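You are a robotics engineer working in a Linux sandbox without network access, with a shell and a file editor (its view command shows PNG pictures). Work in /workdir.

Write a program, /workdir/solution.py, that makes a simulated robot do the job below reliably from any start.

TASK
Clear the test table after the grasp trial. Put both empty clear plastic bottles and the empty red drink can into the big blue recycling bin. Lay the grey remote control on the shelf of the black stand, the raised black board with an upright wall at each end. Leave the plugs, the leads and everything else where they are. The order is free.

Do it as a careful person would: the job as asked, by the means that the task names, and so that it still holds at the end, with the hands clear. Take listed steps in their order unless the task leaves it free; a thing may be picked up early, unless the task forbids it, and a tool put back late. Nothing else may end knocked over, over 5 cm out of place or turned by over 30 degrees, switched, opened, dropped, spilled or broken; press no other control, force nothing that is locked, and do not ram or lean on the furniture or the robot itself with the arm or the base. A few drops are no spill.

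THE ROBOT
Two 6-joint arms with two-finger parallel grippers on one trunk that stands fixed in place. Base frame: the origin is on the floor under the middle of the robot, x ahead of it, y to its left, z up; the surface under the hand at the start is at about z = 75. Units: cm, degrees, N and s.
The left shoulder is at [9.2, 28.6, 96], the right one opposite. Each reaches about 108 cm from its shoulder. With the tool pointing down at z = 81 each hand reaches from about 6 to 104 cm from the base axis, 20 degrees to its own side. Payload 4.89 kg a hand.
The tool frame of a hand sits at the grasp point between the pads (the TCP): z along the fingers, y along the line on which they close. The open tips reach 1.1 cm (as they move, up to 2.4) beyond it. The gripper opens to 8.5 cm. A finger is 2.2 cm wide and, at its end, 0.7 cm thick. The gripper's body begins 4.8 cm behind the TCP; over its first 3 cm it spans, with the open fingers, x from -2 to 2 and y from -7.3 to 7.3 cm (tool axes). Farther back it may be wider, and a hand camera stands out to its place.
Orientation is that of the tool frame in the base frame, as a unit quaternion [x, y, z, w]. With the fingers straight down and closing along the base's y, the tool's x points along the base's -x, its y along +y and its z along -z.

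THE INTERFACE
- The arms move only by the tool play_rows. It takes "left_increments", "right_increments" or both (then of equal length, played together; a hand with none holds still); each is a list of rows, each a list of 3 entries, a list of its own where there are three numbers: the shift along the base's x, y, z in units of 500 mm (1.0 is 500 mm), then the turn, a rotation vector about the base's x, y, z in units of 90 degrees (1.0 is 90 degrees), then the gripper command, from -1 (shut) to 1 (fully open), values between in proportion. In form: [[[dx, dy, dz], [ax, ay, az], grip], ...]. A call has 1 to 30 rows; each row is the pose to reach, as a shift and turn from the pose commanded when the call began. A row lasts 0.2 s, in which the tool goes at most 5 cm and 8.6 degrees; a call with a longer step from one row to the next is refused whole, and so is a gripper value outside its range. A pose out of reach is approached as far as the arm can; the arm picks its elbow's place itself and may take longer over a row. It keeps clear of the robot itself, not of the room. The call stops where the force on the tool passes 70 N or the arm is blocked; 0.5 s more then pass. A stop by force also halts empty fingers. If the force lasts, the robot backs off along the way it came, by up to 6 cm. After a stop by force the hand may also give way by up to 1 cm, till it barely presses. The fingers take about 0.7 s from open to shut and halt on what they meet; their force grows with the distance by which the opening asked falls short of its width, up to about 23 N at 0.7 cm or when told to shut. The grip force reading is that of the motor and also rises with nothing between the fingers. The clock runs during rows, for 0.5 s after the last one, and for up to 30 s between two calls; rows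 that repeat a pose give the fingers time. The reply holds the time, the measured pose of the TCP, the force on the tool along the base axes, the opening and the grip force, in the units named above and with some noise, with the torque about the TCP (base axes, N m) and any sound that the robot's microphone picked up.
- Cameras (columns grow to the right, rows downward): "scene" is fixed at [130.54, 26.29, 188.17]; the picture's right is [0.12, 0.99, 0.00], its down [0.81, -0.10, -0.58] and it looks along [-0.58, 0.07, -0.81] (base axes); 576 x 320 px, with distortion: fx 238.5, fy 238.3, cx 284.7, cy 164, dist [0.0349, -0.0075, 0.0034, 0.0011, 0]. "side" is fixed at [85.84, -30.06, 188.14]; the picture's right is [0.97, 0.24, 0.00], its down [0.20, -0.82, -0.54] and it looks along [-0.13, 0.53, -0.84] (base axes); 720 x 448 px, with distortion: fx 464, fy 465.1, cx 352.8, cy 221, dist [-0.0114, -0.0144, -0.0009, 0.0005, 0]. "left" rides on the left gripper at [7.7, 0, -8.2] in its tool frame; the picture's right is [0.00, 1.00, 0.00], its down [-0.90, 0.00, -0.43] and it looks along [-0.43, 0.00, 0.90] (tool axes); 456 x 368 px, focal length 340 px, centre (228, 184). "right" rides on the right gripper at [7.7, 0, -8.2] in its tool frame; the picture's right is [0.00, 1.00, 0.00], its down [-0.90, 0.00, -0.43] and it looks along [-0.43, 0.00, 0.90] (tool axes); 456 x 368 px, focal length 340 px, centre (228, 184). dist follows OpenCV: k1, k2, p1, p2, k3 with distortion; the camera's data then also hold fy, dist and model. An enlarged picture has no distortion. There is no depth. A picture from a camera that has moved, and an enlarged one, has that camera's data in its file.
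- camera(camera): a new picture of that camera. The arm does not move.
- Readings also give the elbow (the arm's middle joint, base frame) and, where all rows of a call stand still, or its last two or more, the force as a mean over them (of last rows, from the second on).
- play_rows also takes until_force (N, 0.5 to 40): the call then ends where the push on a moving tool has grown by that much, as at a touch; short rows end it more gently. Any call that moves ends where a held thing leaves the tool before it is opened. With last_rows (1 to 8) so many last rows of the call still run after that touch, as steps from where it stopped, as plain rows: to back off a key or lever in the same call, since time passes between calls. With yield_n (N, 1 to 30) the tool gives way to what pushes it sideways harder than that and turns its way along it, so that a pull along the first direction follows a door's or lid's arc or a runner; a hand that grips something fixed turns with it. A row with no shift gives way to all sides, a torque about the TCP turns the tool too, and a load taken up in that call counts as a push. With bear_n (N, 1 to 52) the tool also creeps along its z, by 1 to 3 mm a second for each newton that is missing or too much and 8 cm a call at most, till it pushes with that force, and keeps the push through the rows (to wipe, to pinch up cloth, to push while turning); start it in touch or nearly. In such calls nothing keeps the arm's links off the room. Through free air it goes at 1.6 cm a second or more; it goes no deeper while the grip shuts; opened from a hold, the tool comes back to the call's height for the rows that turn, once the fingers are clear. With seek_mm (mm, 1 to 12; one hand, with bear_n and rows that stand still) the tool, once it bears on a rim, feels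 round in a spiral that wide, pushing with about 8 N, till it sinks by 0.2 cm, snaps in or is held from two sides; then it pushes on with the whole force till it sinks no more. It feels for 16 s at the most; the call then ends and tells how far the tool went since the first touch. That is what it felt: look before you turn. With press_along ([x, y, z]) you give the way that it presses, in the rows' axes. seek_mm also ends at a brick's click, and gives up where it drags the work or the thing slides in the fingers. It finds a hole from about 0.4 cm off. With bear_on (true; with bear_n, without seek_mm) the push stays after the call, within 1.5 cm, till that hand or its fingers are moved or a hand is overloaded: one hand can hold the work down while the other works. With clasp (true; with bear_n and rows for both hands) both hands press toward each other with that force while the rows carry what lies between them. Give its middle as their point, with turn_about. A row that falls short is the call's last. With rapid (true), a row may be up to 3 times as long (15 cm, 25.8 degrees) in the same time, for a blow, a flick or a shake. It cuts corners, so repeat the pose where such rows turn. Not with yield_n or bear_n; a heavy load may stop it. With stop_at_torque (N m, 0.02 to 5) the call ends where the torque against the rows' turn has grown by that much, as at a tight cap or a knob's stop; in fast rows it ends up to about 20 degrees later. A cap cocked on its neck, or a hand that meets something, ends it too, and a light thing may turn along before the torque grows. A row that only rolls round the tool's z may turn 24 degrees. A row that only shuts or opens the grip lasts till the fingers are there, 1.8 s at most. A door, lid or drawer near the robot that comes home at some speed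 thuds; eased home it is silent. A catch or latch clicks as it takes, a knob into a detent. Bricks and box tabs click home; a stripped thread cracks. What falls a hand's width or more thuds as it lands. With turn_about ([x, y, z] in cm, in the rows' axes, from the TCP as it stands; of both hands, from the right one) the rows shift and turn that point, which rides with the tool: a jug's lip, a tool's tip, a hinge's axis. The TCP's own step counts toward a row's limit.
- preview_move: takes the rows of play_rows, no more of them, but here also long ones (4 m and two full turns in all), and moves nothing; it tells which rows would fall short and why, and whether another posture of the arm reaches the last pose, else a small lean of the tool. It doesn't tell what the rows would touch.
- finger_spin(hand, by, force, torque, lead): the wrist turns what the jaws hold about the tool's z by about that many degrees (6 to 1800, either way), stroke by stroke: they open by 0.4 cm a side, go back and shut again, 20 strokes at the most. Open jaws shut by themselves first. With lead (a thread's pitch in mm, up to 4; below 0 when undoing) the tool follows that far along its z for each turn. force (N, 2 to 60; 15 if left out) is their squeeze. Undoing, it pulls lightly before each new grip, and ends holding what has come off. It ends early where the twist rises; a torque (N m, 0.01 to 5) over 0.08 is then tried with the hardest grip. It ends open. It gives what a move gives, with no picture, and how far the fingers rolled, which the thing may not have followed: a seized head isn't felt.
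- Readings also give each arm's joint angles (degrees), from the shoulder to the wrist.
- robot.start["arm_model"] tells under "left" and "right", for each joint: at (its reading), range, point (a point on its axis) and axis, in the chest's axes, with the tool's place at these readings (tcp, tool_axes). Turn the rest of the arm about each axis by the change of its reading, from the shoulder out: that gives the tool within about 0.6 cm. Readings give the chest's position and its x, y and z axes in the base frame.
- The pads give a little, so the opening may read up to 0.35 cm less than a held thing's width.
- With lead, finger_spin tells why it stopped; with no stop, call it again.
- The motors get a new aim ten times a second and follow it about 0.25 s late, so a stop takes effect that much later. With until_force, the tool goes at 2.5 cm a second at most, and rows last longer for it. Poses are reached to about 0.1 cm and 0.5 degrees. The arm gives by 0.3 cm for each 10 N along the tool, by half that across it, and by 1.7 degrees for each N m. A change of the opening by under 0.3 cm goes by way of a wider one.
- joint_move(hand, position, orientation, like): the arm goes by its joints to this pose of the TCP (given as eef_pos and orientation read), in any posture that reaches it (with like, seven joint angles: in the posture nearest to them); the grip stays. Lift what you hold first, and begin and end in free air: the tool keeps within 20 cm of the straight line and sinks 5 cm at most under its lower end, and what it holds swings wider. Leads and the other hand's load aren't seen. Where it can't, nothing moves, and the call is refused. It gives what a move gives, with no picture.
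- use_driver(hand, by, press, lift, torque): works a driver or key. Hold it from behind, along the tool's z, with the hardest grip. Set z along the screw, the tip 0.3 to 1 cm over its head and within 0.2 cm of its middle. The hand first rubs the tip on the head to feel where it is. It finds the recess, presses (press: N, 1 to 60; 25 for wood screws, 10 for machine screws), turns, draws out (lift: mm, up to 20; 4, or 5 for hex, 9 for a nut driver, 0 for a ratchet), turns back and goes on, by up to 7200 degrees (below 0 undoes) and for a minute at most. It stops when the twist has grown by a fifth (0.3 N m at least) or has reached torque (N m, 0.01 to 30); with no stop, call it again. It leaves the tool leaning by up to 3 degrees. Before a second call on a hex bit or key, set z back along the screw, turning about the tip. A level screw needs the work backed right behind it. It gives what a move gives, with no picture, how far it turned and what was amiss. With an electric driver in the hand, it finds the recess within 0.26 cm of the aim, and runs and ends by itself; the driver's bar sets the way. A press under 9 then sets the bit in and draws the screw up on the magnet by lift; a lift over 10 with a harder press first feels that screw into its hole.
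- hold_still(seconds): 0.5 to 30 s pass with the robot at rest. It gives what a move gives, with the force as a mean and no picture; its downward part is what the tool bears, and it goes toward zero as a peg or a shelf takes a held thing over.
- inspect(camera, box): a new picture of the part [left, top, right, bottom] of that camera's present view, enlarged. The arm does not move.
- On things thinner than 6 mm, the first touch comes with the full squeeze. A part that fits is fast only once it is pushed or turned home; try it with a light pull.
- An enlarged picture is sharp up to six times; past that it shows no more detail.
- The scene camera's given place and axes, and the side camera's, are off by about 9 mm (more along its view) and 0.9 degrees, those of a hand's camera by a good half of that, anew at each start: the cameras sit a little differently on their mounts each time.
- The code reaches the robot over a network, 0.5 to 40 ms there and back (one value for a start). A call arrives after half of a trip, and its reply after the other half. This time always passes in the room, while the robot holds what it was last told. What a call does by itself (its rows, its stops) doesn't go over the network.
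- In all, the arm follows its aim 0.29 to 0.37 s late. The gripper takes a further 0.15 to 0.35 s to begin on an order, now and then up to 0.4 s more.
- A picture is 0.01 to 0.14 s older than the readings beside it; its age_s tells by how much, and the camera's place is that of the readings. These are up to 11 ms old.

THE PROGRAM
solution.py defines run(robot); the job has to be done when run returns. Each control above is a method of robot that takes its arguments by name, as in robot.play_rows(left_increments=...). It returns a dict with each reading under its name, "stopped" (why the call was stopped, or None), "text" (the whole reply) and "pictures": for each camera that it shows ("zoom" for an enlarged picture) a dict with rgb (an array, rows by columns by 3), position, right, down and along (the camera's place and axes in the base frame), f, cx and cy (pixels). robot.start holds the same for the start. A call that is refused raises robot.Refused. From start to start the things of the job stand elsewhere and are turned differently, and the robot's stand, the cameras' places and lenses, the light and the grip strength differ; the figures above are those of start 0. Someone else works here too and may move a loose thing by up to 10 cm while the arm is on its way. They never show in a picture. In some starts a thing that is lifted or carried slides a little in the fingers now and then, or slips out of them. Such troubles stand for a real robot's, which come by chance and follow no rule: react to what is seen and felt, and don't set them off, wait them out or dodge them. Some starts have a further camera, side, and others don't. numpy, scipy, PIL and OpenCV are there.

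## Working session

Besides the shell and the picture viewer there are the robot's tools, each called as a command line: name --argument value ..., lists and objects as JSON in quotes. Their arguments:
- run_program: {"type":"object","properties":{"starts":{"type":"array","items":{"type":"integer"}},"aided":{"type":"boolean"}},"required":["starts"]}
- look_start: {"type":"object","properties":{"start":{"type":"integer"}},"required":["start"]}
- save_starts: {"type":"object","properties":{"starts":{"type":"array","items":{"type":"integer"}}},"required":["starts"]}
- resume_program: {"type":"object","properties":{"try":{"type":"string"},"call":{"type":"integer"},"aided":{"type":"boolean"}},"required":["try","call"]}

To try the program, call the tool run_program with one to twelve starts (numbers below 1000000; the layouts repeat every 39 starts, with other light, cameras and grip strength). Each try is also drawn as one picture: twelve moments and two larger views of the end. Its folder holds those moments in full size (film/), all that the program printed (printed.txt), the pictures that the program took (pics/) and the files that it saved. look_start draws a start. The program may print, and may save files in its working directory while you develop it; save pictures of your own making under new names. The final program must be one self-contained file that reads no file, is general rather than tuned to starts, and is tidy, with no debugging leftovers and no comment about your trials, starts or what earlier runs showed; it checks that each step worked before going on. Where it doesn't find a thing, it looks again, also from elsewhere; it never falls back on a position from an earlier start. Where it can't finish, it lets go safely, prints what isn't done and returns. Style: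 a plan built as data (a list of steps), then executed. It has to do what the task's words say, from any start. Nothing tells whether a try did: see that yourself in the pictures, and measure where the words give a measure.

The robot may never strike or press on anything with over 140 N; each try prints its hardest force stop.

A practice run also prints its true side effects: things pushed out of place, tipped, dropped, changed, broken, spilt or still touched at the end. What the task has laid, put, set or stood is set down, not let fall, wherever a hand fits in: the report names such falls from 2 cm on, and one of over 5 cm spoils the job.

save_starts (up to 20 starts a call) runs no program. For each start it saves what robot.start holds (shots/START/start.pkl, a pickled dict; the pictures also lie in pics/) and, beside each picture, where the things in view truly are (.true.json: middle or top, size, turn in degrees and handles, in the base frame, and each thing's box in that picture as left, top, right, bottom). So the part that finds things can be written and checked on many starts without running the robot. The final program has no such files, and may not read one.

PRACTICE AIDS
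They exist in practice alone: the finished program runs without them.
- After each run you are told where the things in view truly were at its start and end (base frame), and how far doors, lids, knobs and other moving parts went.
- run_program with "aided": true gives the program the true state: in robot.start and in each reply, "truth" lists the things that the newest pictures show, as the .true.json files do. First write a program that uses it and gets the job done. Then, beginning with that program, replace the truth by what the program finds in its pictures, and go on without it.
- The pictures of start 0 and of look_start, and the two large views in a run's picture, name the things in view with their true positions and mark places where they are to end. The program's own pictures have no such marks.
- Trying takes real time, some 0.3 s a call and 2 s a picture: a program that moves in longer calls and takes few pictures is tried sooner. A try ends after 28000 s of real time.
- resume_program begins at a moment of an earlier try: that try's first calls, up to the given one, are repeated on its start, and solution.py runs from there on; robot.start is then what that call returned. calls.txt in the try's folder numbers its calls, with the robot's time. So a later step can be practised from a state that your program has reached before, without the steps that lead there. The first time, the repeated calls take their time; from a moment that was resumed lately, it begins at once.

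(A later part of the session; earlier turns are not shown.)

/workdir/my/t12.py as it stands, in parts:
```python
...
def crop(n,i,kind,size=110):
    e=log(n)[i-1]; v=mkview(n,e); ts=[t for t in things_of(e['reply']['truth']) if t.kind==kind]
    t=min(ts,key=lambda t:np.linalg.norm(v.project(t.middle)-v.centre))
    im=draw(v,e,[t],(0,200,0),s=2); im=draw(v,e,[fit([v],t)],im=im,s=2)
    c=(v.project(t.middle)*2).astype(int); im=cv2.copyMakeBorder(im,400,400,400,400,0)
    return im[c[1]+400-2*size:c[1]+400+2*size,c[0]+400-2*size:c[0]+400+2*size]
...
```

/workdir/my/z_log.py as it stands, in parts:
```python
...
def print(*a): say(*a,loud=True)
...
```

run_program --starts '[106,107,108,109,110,111,112,113,114,115,116,117]'

```text
start 106: the program ran to its end; ended at 649 s after 303 calls; force stops 0; side effects: none; picture: runs/063_start106/film.png
truly, at the start (base frame, cm): water bottle middle [69.4, -34.9, 78.1], turned -121.0 degrees; recycling bin middle [29.2, -4.9, 88.5], turned 92.0 degrees; water bottle middle [83.1, -19.7, 78.1], turned -21.0 degrees; drink can middle [42.9, 13.2, 81.1], turned 168.0 degrees; remote control middle [99.2, -29.7, 75.9], turned 75.0 degrees; black stand shelf top [96.8, 14.8, 100.6], turned -90.0 degrees
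truly, at the end (base frame, cm): water bottle middle [32.8, -8.7, 85.5], turned -59.0 degrees; recycling bin middle [29.2, -4.9, 88.5], turned 92.0 degrees; water bottle middle [30.7, -0.3, 85.5], turned 120.0 degrees; drink can middle [24.6, -5.9, 81.5], turned 19.0 degrees; remote control middle [82.5, 12.3, 101.5], turned 60.0 degrees; black stand shelf top [96.8, 14.8, 100.6], turned -90.0 degrees
truly, parts that move: remote page three button slides from 0 (shut) to 1 (open) mm: -0 at the start, -0 to -0 on the way, -0 at the end; remote page one button slides from 0 (shut) to 1 (open) mm: -0 at the start, -0 to -0 on the way, -0 at the end; remote page four button slides from 0 (shut) to 1 (open) mm: -0 at the start, -0 to -0 on the way, -0 at the end; remote page two button slides from 0 (shut) to 1 (open) mm: -0 at the start, -0 to -0 on the way, -0 at the end; remote power button slides from 0 (shut) to 1 (open) mm: -0 at the start, -0 to -0 on the way, -0 at the end; remote brighter button slides from 0 (shut) to 1 (open) mm: -0 at the start, -0 to -0 on the way, -0 at the end; remote dimmer button slides from 0 (shut) to 1 (open) mm: -0 at the start, -0 to -0 on the way, -0 at the end; rail carriage slides from 0 (shut) to 90 (open) mm: 0 at the start, 0 to 0 on the way, 0 at the end
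the bottle is not where it was seen; trying again
All is done.

start 107: the program ran to its end; ended at 638 s after 279 calls; force stops 0; side effects: none; picture: runs/063_start107/film.png
truly, at the start (base frame, cm): water bottle middle [69.4, -34.9, 78.1], turned -121.0 degrees; recycling bin middle [31.7, -5.4, 88.5], turned -1.0 degrees; water bottle middle [83.1, -19.7, 78.1], turned -21.0 degrees; drink can middle [54.9, 12.5, 81.1], turned -17.0 degrees; remote control middle [106.2, -31.3, 75.9], turned 99.0 degrees; black stand shelf top [96.8, 14.8, 100.6], turned -90.0 degrees
truly, at the end (base frame, cm): water bottle middle [32.9, 1.0, 85.5], turned -154.0 degrees; recycling bin middle [31.8, -5.2, 88.5], turned -1.0 degrees; water bottle middle [35.4, -8.8, 85.5], turned 0.0 degrees; drink can middle [26.8, -6.6, 81.5], turned -167.0 degrees; remote control middle [82.5, 12.6, 101.5], turned -120.0 degrees; black stand shelf top [96.8, 14.8, 100.6], turned -90.0 degrees
truly, parts that move: remote power button slides from 0 (shut) to 1 (open) mm: -0 at the start, -0 to -0 on the way, -0 at the end; remote brighter button slides from 0 (shut) to 1 (open) mm: -0 at the start, -0 to -0 on the way, -0 at the end; remote page one button slides from 0 (shut) to 1 (open) mm: -0 at the start, -0 to -0 on the way, -0 at the end; remote dimmer button slides from 0 (shut) to 1 (open) mm: -0 at the start, -0 to -0 on the way, -0 at the end; remote page two button slides from 0 (shut) to 1 (open) mm: -0 at the start, -0 to -0 on the way, -0 at the end; remote page three button slides from 0 (shut) to 1 (open) mm: -0 at the start, -0 to -0 on the way, -0 at the end; remote page four button slides from 0 (shut) to 1 (open) mm: -0 at the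 start, -0 to -0 on the way, -0 at the end
the remote seems to have been moved; trying again
All is done.

start 108: the program ran to its end; ended at 587 s after 289 calls; force stops 0; side effects: none; picture: runs/063_start108/film.png
truly, at the start (base frame, cm): water bottle middle [69.4, -74.9, 78.1], turned -121.0 degrees; recycling bin middle [31.5, -57.8, 88.5], turned -80.0 degrees; water bottle middle [83.1, -59.7, 78.1], turned -21.0 degrees; drink can middle [39.8, 1.3, 81.1], turned 43.0 degrees; remote control middle [101.2, -76.7, 75.9], turned -176.0 degrees; black stand shelf top [96.7, -25.2, 100.6], turned -90.0 degrees
truly, at the end (base frame, cm): water bottle middle [26.4, -57.2, 85.5], turned -5.0 degrees; recycling bin middle [31.6, -58.3, 88.5], turned -78.0 degrees; water bottle middle [32.7, -63.2, 85.5], turned 109.0 degrees; drink can middle [34.9, -54.5, 81.5], turned 43.0 degrees; remote control middle [99.5, -25.2, 101.5], turned -132.0 degrees; black stand shelf top [96.7, -25.2, 100.6], turned -90.0 degrees
truly, parts that move: turntable run button slides from 0 (shut) to 2 (open) mm: -0 at the start, -0 to -0 on the way, -0 at the end; rail carriage slides from 0 (shut) to 90 (open) mm: 0 at the start, 0 to 0 on the way, 0 at the end; remote power button slides from 0 (shut) to 1 (open) mm: -0 at the start, -0 to -0 on the way, -0 at the end; remote dimmer button slides from 0 (shut) to 1 (open) mm: -0 at the start, -0 to -0 on the way, -0 at the end; remote brighter button slides from 0 (shut) to 1 (open) mm: -0 at the start, -0 to -0 on the way, -0 at the end; remote page two button slides from 0 (shut) to 1 (open) mm: -0 at the start, -0 to -0 on the way, -0 at the end; remote page one button slides from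 0 (shut) to 1 (open) mm: -0 at the start, -0 to -0 on the way, -0 at the end; remote page four button slides from 0 (shut) to 1 (open) mm: -0 at the start, -0 to -0 on the way, -0 at the end
the can seems to have been moved; trying again
All is done.

start 109: the program ran to its end; ended at 542 s after 240 calls; force stops 0; side effects: none; picture: runs/063_start109/film.png
truly, at the start (base frame, cm): water bottle middle [69.4, -34.9, 78.1], turned -121.0 degrees; recycling bin middle [31.4, -5.9, 88.5], turned 93.0 degrees; water bottle middle [83.1, -19.7, 78.1], turned -21.0 degrees; drink can middle [46.8, 12.2, 81.1], turned -163.0 degrees; remote control middle [100.4, -28.5, 75.9], turned 69.0 degrees; black stand shelf top [96.8, 14.8, 100.6], turned -90.0 degrees
truly, at the end (base frame, cm): water bottle middle [35.8, -10.5, 85.5], turned -11.0 degrees; recycling bin middle [31.4, -5.9, 88.5], turned 93.0 degrees; water bottle middle [33.1, -1.1, 85.5], turned 120.0 degrees; drink can middle [26.3, -7.0, 81.5], turned 50.0 degrees; remote control middle [82.1, 12.0, 101.5], turned 60.0 degrees; black stand shelf top [96.8, 14.8, 100.6], turned -90.0 degrees
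truly, parts that move: rail carriage slides from 0 (shut) to 90 (open) mm: 0 at the start, 0 to 0 on the way, 0 at the end; arm supply main switch turns from 0 (shut) to 90 (open) degrees: 0 at the start, 0 to 0 on the way, 0 at the end; arm supply start button slides from 0 (shut) to 2 (open) mm: -0 at the start, -0 to -0 on the way, -0 at the end; remote page three button slides from 0 (shut) to 1 (open) mm: -0 at the start, -0 to -0 on the way, -0 at the end; remote page one button slides from 0 (shut) to 1 (open) mm: -0 at the start, -0 to -0 on the way, -0 at the end; remote brighter button slides from 0 (shut) to 1 (open) mm: -0 at the start, -0 to -0 on the way, -0 at the end; remote power button slides from 0 (shut) to 1 (open) mm: -0 at the start, -0 to -0 on the way, -0 at the end; remote page two button slides from 0 (shut) to 1 (open) mm: -0 at the start, -0 to -0 on the way, -0 at the end
All is done.

start 110: the program ran to its end; ended at 467 s after 223 calls; force stops 0; side effects: none; picture: runs/063_start110/film.png
truly, at the start (base frame, cm): water bottle middle [69.4, -34.9, 78.1], turned -121.0 degrees; recycling bin middle [31.8, 6.7, 88.5], turned 24.0 degrees; water bottle middle [83.1, -19.7, 78.1], turned -21.0 degrees; drink can middle [44.2, 32.5, 81.1], turned 159.0 degrees; remote control middle [102.1, -28.7, 75.9], turned 22.0 degrees; black stand shelf top [96.8, 14.8, 100.6], turned -90.0 degrees
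truly, at the end (base frame, cm): water bottle middle [37.1, 4.1, 85.5], turned 44.0 degrees; recycling bin middle [31.8, 6.7, 88.5], turned 24.0 degrees; water bottle middle [31.8, 11.9, 85.5], turned 135.0 degrees; drink can middle [27.4, 3.7, 81.5], turned 14.0 degrees; remote control middle [82.3, 11.7, 101.5], turned 60.0 degrees; black stand shelf top [96.8, 14.8, 100.6], turned -90.0 degrees
truly, parts that move: turntable run button slides from 0 (shut) to 2 (open) mm: -0 at the start, -0 to -0 on the way, -0 at the end; remote dimmer button slides from 0 (shut) to 1 (open) mm: -0 at the start, -0 to -0 on the way, -0 at the end; remote power button slides from 0 (shut) to 1 (open) mm: -0 at the start, -0 to -0 on the way, -0 at the end; remote page three button slides from 0 (shut) to 1 (open) mm: -0 at the start, -0 to -0 on the way, -0 at the end; remote page one button slides from 0 (shut) to 1 (open) mm: -0 at the start, -0 to -0 on the way, -0 at the end; remote page four button slides from 0 (shut) to 1 (open) mm: -0 at the start, -0 to -0 on the way, -0 at the end; remote page two button slides from 0 (shut) to 1 (open) mm: -0 at the start, -0 to -0 on the way, -0 at the end; remote brighter button slides from 0 (shut) to 1 (open) mm: -0 at the start, -0 to -0 on the way, -0 at the end
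the remote slipped out of the fingers; trying again
All is done.

start 111: the program ran to its end; ended at 632 s after 303 calls; force stops 0; side effects: none; picture: runs/063_start111/film.png
truly, at the start (base frame, cm): water bottle middle [69.4, -4.9, 78.1], turned -121.0 degrees; recycling bin middle [37.6, 50.8, 88.5], turned 90.0 degrees; water bottle middle [83.1, 10.3, 78.1], turned -21.0 degrees; drink can middle [62.8, 37.8, 81.1], turned -177.0 degrees; remote control middle [100.6, -0.6, 75.9], turned 98.0 degrees; black stand shelf top [96.8, 44.8, 100.6], turned -90.0 degrees
truly, at the end (base frame, cm): water bottle middle [32.8, 52.5, 85.5], turned -180.0 degrees; recycling bin middle [37.6, 50.8, 88.5], turned 90.0 degrees; water bottle middle [41.0, 54.5, 85.5], turned 0.0 degrees; drink can middle [38.7, 45.9, 81.5], turned -30.0 degrees; remote control middle [94.5, 42.9, 101.5], turned 129.0 degrees; black stand shelf top [96.8, 44.8, 100.6], turned -90.0 degrees
truly, parts that move: remote power button slides from 0 (shut) to 1 (open) mm: -0 at the start, -0 to -0 on the way, -0 at the end; remote brighter button slides from 0 (shut) to 1 (open) mm: -0 at the start, -0 to -0 on the way, -0 at the end; remote page one button slides from 0 (shut) to 1 (open) mm: -0 at the start, -0 to -0 on the way, -0 at the end; remote page three button slides from 0 (shut) to 1 (open) mm: -0 at the start, -0 to -0 on the way, -0 at the end; rail carriage slides from 0 (shut) to 90 (open) mm: 0 at the start, 0 to 0 on the way, 0 at the end; remote dimmer button slides from 0 (shut) to 1 (open) mm: -0 at the start, -0 to -0 on the way, -0 at the end; remote page two button slides from 0 (shut) to 1 (open) mm: -0 at the start, -0 to -0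 on the way, -0 at the end; remote page four button slides from 0 (shut) to 1 (open) mm: -0 at the start, -0 to -0 on the way, -0 at the end
the bottle slipped out of the fingers; trying again
the remote slipped out of the fingers; trying again
All is done.

start 112: the program ran to its end; ended at 481 s after 226 calls; force stops 0; side effects: none; picture: runs/063_start112/film.png
truly, at the start (base frame, cm): water bottle middle [69.4, -39.9, 78.1], turned -121.0 degrees; recycling bin middle [30.2, -7.0, 88.5], turned 9.0 degrees; water bottle middle [83.1, -24.7, 78.1], turned -21.0 degrees; drink can middle [57.9, 10.7, 81.1], turned -144.0 degrees; remote control middle [103.1, -33.8, 75.9], turned -121.0 degrees; black stand shelf top [96.8, 9.8, 100.6], turned -90.0 degrees
truly, at the end (base frame, cm): water bottle middle [33.7, -10.8, 85.5], turned 6.0 degrees; recycling bin middle [30.2, -7.0, 88.5], turned 9.0 degrees; water bottle middle [31.3, -2.1, 85.5], turned 120.0 degrees; drink can middle [25.9, -8.4, 81.5], turned 65.0 degrees; remote control middle [82.4, 10.0, 101.5], turned -95.0 degrees; black stand shelf top [96.8, 9.8, 100.6], turned -90.0 degrees
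truly, parts that move: rail carriage slides from 0 (shut) to 90 (open) mm: 0 at the start, 0 to 0 on the way, 0 at the end; remote power button slides from 0 (shut) to 1 (open) mm: -0 at the start, -0 to -0 on the way, -0 at the end; remote dimmer button slides from 0 (shut) to 1 (open) mm: -0 at the start, -0 to -0 on the way, -0 at the end; remote page two button slides from 0 (shut) to 1 (open) mm: -0 at the start, -0 to -0 on the way, -0 at the end; remote page four button slides from 0 (shut) to 1 (open) mm: -0 at the start, -0 to -0 on the way, -0 at the end; remote page three button slides from 0 (shut) to 1 (open) mm: -0 at the start, -0 to -0 on the way, -0 at the end; remote brighter button slides from 0 (shut) to 1 (open) mm: -0 at the start, -0 to -0 on the way, -0 at the end; remote page one button slides from 0 (shut) to 1 (open) mm: -0 at the start, -0 to -0 on the way, -0 at the end
All is done.

start 113: the program ran to its end; ended at 870 s after 400 calls; force stops 0; side effects: none; picture: runs/063_start113/film.png
truly, at the start (base frame, cm): water bottle middle [69.4, -39.9, 78.1], turned -121.0 degrees; recycling bin middle [35.0, -15.4, 88.5], turned -86.0 degrees; water bottle middle [83.1, -24.7, 78.1], turned -21.0 degrees; drink can middle [36.3, 23.5, 81.1], turned 25.0 degrees; remote control middle [106.8, -34.9, 75.9], turned -82.0 degrees; black stand shelf top [96.7, 9.8, 100.6], turned -90.0 degrees
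truly, at the end (base frame, cm): water bottle middle [40.5, -18.9, 85.5], turned 3.0 degrees; recycling bin middle [36.2, -15.6, 88.5], turned -78.0 degrees; water bottle middle [37.2, -10.1, 85.5], turned 131.0 degrees; drink can middle [33.6, -18.5, 81.5], turned 36.0 degrees; remote control middle [82.4, 10.0, 101.5], turned 72.0 degrees; black stand shelf top [96.7, 9.8, 100.6], turned -90.0 degrees
truly, parts that move: rail carriage slides from 0 (shut) to 90 (open) mm: 0 at the start, 0 to 0 on the way, 0 at the end; arm supply main switch turns from 0 (shut) to 90 (open) degrees: 0 at the start, 0 to 0 on the way, 0 at the end; red stop knob slides from 0 (shut) to 6 (open) mm: 0 at the start, 0 to 0 on the way, 0 at the end; arm supply start button slides from 0 (shut) to 2 (open) mm: -0 at the start, -0 to -0 on the way, -0 at the end; remote page four button slides from 0 (shut) to 1 (open) mm: -0 at the start, -0 to -0 on the way, -0 at the end; remote page two button slides from 0 (shut) to 1 (open) mm: -0 at the start, -0 to -0 on the way, -0 at the end; turntable run button slides from 0 (shut) to 2 (open) mm: -0 at the start, -0 to -0 on the way, -0 at the end; remote power button slides from 0 (shut) to 1 (open) mm: -0 at the start, -0 to -0 on the way, -0 at the end
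the can slipped out of the fingers; trying again
the can slipped out of the fingers; trying again
the bottle is not where it was seen; trying again
the remote slipped out of the fingers; trying again
the remote slipped out of the fingers; trying again
All is done.

start 114: the program ran to its end; ended at 464 s after 201 calls; force stops 0; side effects: none; picture: runs/063_start114/film.png
truly, at the start (base frame, cm): water bottle middle [69.4, 5.1, 78.1], turned -121.0 degrees; recycling bin middle [37.4, 56.7, 88.5], turned -98.0 degrees; water bottle middle [83.1, 20.3, 78.1], turned -21.0 degrees; drink can middle [60.8, 66.1, 81.1], turned -112.0 degrees; remote control middle [101.9, 8.6, 75.9], turned -132.0 degrees; black stand shelf top [96.8, 54.8, 100.6], turned -90.0 degrees
truly, at the end (base frame, cm): water bottle middle [32.5, 56.6, 85.5], turned -62.0 degrees; recycling bin middle [37.4, 56.7, 88.5], turned -98.0 degrees; water bottle middle [40.1, 61.1, 85.5], turned 105.0 degrees; drink can middle [40.0, 52.4, 81.5], turned -101.0 degrees; remote control middle [92.2, 55.0, 101.5], turned -120.0 degrees; black stand shelf top [96.8, 54.8, 100.6], turned -90.0 degrees
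truly, parts that move: turntable run button slides from 0 (shut) to 2 (open) mm: -0 at the start, -0 to -0 on the way, -0 at the end; remote power button slides from 0 (shut) to 1 (open) mm: -0 at the start, -0 to -0 on the way, -0 at the end; remote dimmer button slides from 0 (shut) to 1 (open) mm: -0 at the start, -0 to -0 on the way, -0 at the end; remote page two button slides from 0 (shut) to 1 (open) mm: -0 at the start, -0 to -0 on the way, -0 at the end; remote page four button slides from 0 (shut) to 1 (open) mm: -0 at the start, -0 to -0 on the way, -0 at the end; remote page one button slides from 0 (shut) to 1 (open) mm: -0 at the start, -0 to -0 on the way, -0 at the end; remote brighter button slides from 0 (shut) to 1 (open) mm: -0 at the start, -0 to -0 on the way, -0 at the end; remote page three button slides from 0 (shut) to 1 (open) mm: -0 at the start, -0 to -0 on the way, -0 at the end
All is done.

start 115: the program ran to its end; ended at 707 s after 333 calls; force stops 0; side effects: none; picture: runs/063_start115/film.png
truly, at the start (base frame, cm): water bottle middle [69.4, -34.9, 78.1], turned -121.0 degrees; recycling bin middle [31.1, -9.6, 88.5], turned -71.0 degrees; water bottle middle [83.1, -19.7, 78.1], turned -21.0 degrees; drink can middle [38.0, 25.0, 81.1], turned 5.0 degrees; remote control middle [98.8, -29.6, 75.9], turned -80.0 degrees; black stand shelf top [96.8, 14.8, 100.6], turned -90.0 degrees
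truly, at the end (base frame, cm): water bottle middle [32.4, -13.7, 85.5], turned -31.0 degrees; recycling bin middle [29.8, -9.6, 88.5], turned -79.0 degrees; water bottle middle [31.1, -5.1, 85.5], turned -61.0 degrees; drink can middle [23.8, -9.9, 81.5], turned -163.0 degrees; remote control middle [82.3, 12.6, 101.5], turned 60.0 degrees; black stand shelf top [96.8, 14.8, 100.6], turned -90.0 degrees
truly, parts that move: rail carriage slides from 0 (shut) to 90 (open) mm: 0 at the start, 0 to 0 on the way, 0 at the end; arm supply main switch turns from 0 (shut) to 90 (open) degrees: 0 at the start, 0 to 0 on the way, 0 at the end; remote page four button slides from 0 (shut) to 1 (open) mm: -0 at the start, -0 to -0 on the way, -0 at the end; remote page two button slides from 0 (shut) to 1 (open) mm: -0 at the start, -0 to -0 on the way, -0 at the end; remote dimmer button slides from 0 (shut) to 1 (open) mm: -0 at the start, -0 to -0 on the way, -0 at the end; remote page three button slides from 0 (shut) to 1 (open) mm: -0 at the start, -0 to -0 on the way, -0 at the end; remote page one button slides from 0 (shut) to 1 (open) mm: -0 at the start, -0 to -0 on the way, -0 at the end; remote brighter button slides from 0 (shut) to 1 (open) mm: -0 at the start, -0 to -0 on the way, -0 at the end
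the bottle slipped out of the fingers; trying again
the bottle slipped out of the fingers; trying again
All is done.

start 116: the program ran to its end; ended at 625 s after 288 calls; force stops 0; side effects: none; picture: runs/063_start116/film.png
truly, at the start (base frame, cm): water bottle middle [69.4, -34.9, 78.1], turned -121.0 degrees; recycling bin middle [31.4, -9.9, 88.5], turned -70.0 degrees; water bottle middle [83.1, -19.7, 78.1], turned -21.0 degrees; drink can middle [35.6, 36.2, 81.1], turned 69.0 degrees; remote control middle [100.2, -31.3, 75.9], turned 79.0 degrees; black stand shelf top [96.8, 14.8, 100.6], turned -90.0 degrees
truly, at the end (base frame, cm): water bottle middle [33.2, -15.0, 85.5], turned 113.0 degrees; recycling bin middle [30.5, -10.0, 88.5], turned -79.0 degrees; water bottle middle [32.4, -5.0, 85.5], turned 139.0 degrees; drink can middle [24.7, -10.3, 81.5], turned -165.0 degrees; remote control middle [81.6, 15.0, 101.5], turned 84.0 degrees; black stand shelf top [96.8, 14.8, 100.6], turned -90.0 degrees
truly, parts that move: turntable run button slides from 0 (shut) to 2 (open) mm: -0 at the start, -0 to -0 on the way, -0 at the end; rail carriage slides from 0 (shut) to 90 (open) mm: 0 at the start, 0 to 0 on the way, 0 at the end; remote power button slides from 0 (shut) to 1 (open) mm: -0 at the start, -0 to -0 on the way, -0 at the end; remote brighter button slides from 0 (shut) to 1 (open) mm: -0 at the start, -0 to -0 on the way, -0 at the end; remote page one button slides from 0 (shut) to 1 (open) mm: -0 at the start, -0 to -0 on the way, -0 at the end; remote page three button slides from 0 (shut) to 1 (open) mm: -0 at the start, -0 to -0 on the way, -0 at the end; remote page two button slides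 from 0 (shut) to 1 (open) mm: -0 at the start, -0 to -0 on the way, -0 at the end; remote dimmer button slides from 0 (shut) to 1 (open) mm: -0 at the start, -0 to -0 on the way, -0 at the end
the bottle slipped out of the fingers; trying again
the bottle slipped out of the fingers; trying again
All is done.

start 117: the program ran to its end; ended at 753 s after 342 calls; force stops 0; side effects: none; picture: runs/063_start117/film.png
truly, at the start (base frame, cm): water bottle middle [69.4, 5.1, 78.1], turned -121.0 degrees; recycling bin middle [35.0, 28.8, 88.5], turned -3.0 degrees; water bottle middle [83.1, 20.3, 78.1], turned -21.0 degrees; drink can middle [34.5, 53.1, 81.1], turned 78.0 degrees; remote control middle [101.9, 8.6, 75.9], turned -132.0 degrees; black stand shelf top [96.8, 54.8, 100.6], turned -90.0 degrees
truly, at the end (base frame, cm): water bottle middle [38.7, 25.6, 85.5], turned 57.0 degrees; recycling bin middle [34.2, 28.8, 88.5], turned -12.0 degrees; water bottle middle [34.6, 33.7, 85.5], turned 114.0 degrees; drink can middle [29.3, 27.2, 81.5], turned -170.0 degrees; remote control middle [91.8, 54.8, 101.5], turned -120.0 degrees; black stand shelf top [96.8, 54.8, 100.6], turned -90.0 degrees
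truly, parts that move: remote page two button slides from 0 (shut) to 1 (open) mm: -0 at the start, -0 to -0 on the way, -0 at the end; remote dimmer button slides from 0 (shut) to 1 (open) mm: -0 at the start, -0 to -0 on the way, -0 at the end; remote page four button slides from 0 (shut) to 1 (open) mm: -0 at the start, -0 to -0 on the way, -0 at the end; rail carriage slides from 0 (shut) to 90 (open) mm: 0 at the start, 0 to 0 on the way, 0 at the end; remote power button slides from 0 (shut) to 1 (open) mm: -0 at the start, -0 to -0 on the way, -0 at the end; remote brighter button slides from 0 (shut) to 1 (open) mm: -0 at the start, -0 to -0 on the way, -0 at the end; remote page one button slides from 0 (shut) to 1 (open) mm: -0 at the start, -0 to -0 on the way, -0 at the end; remote page three button slides from 0 (shut) to 1 (open) mm: -0 at the start, -0 to -0 on the way, -0 at the end
the can seems to have been moved; trying again
All is done.
```

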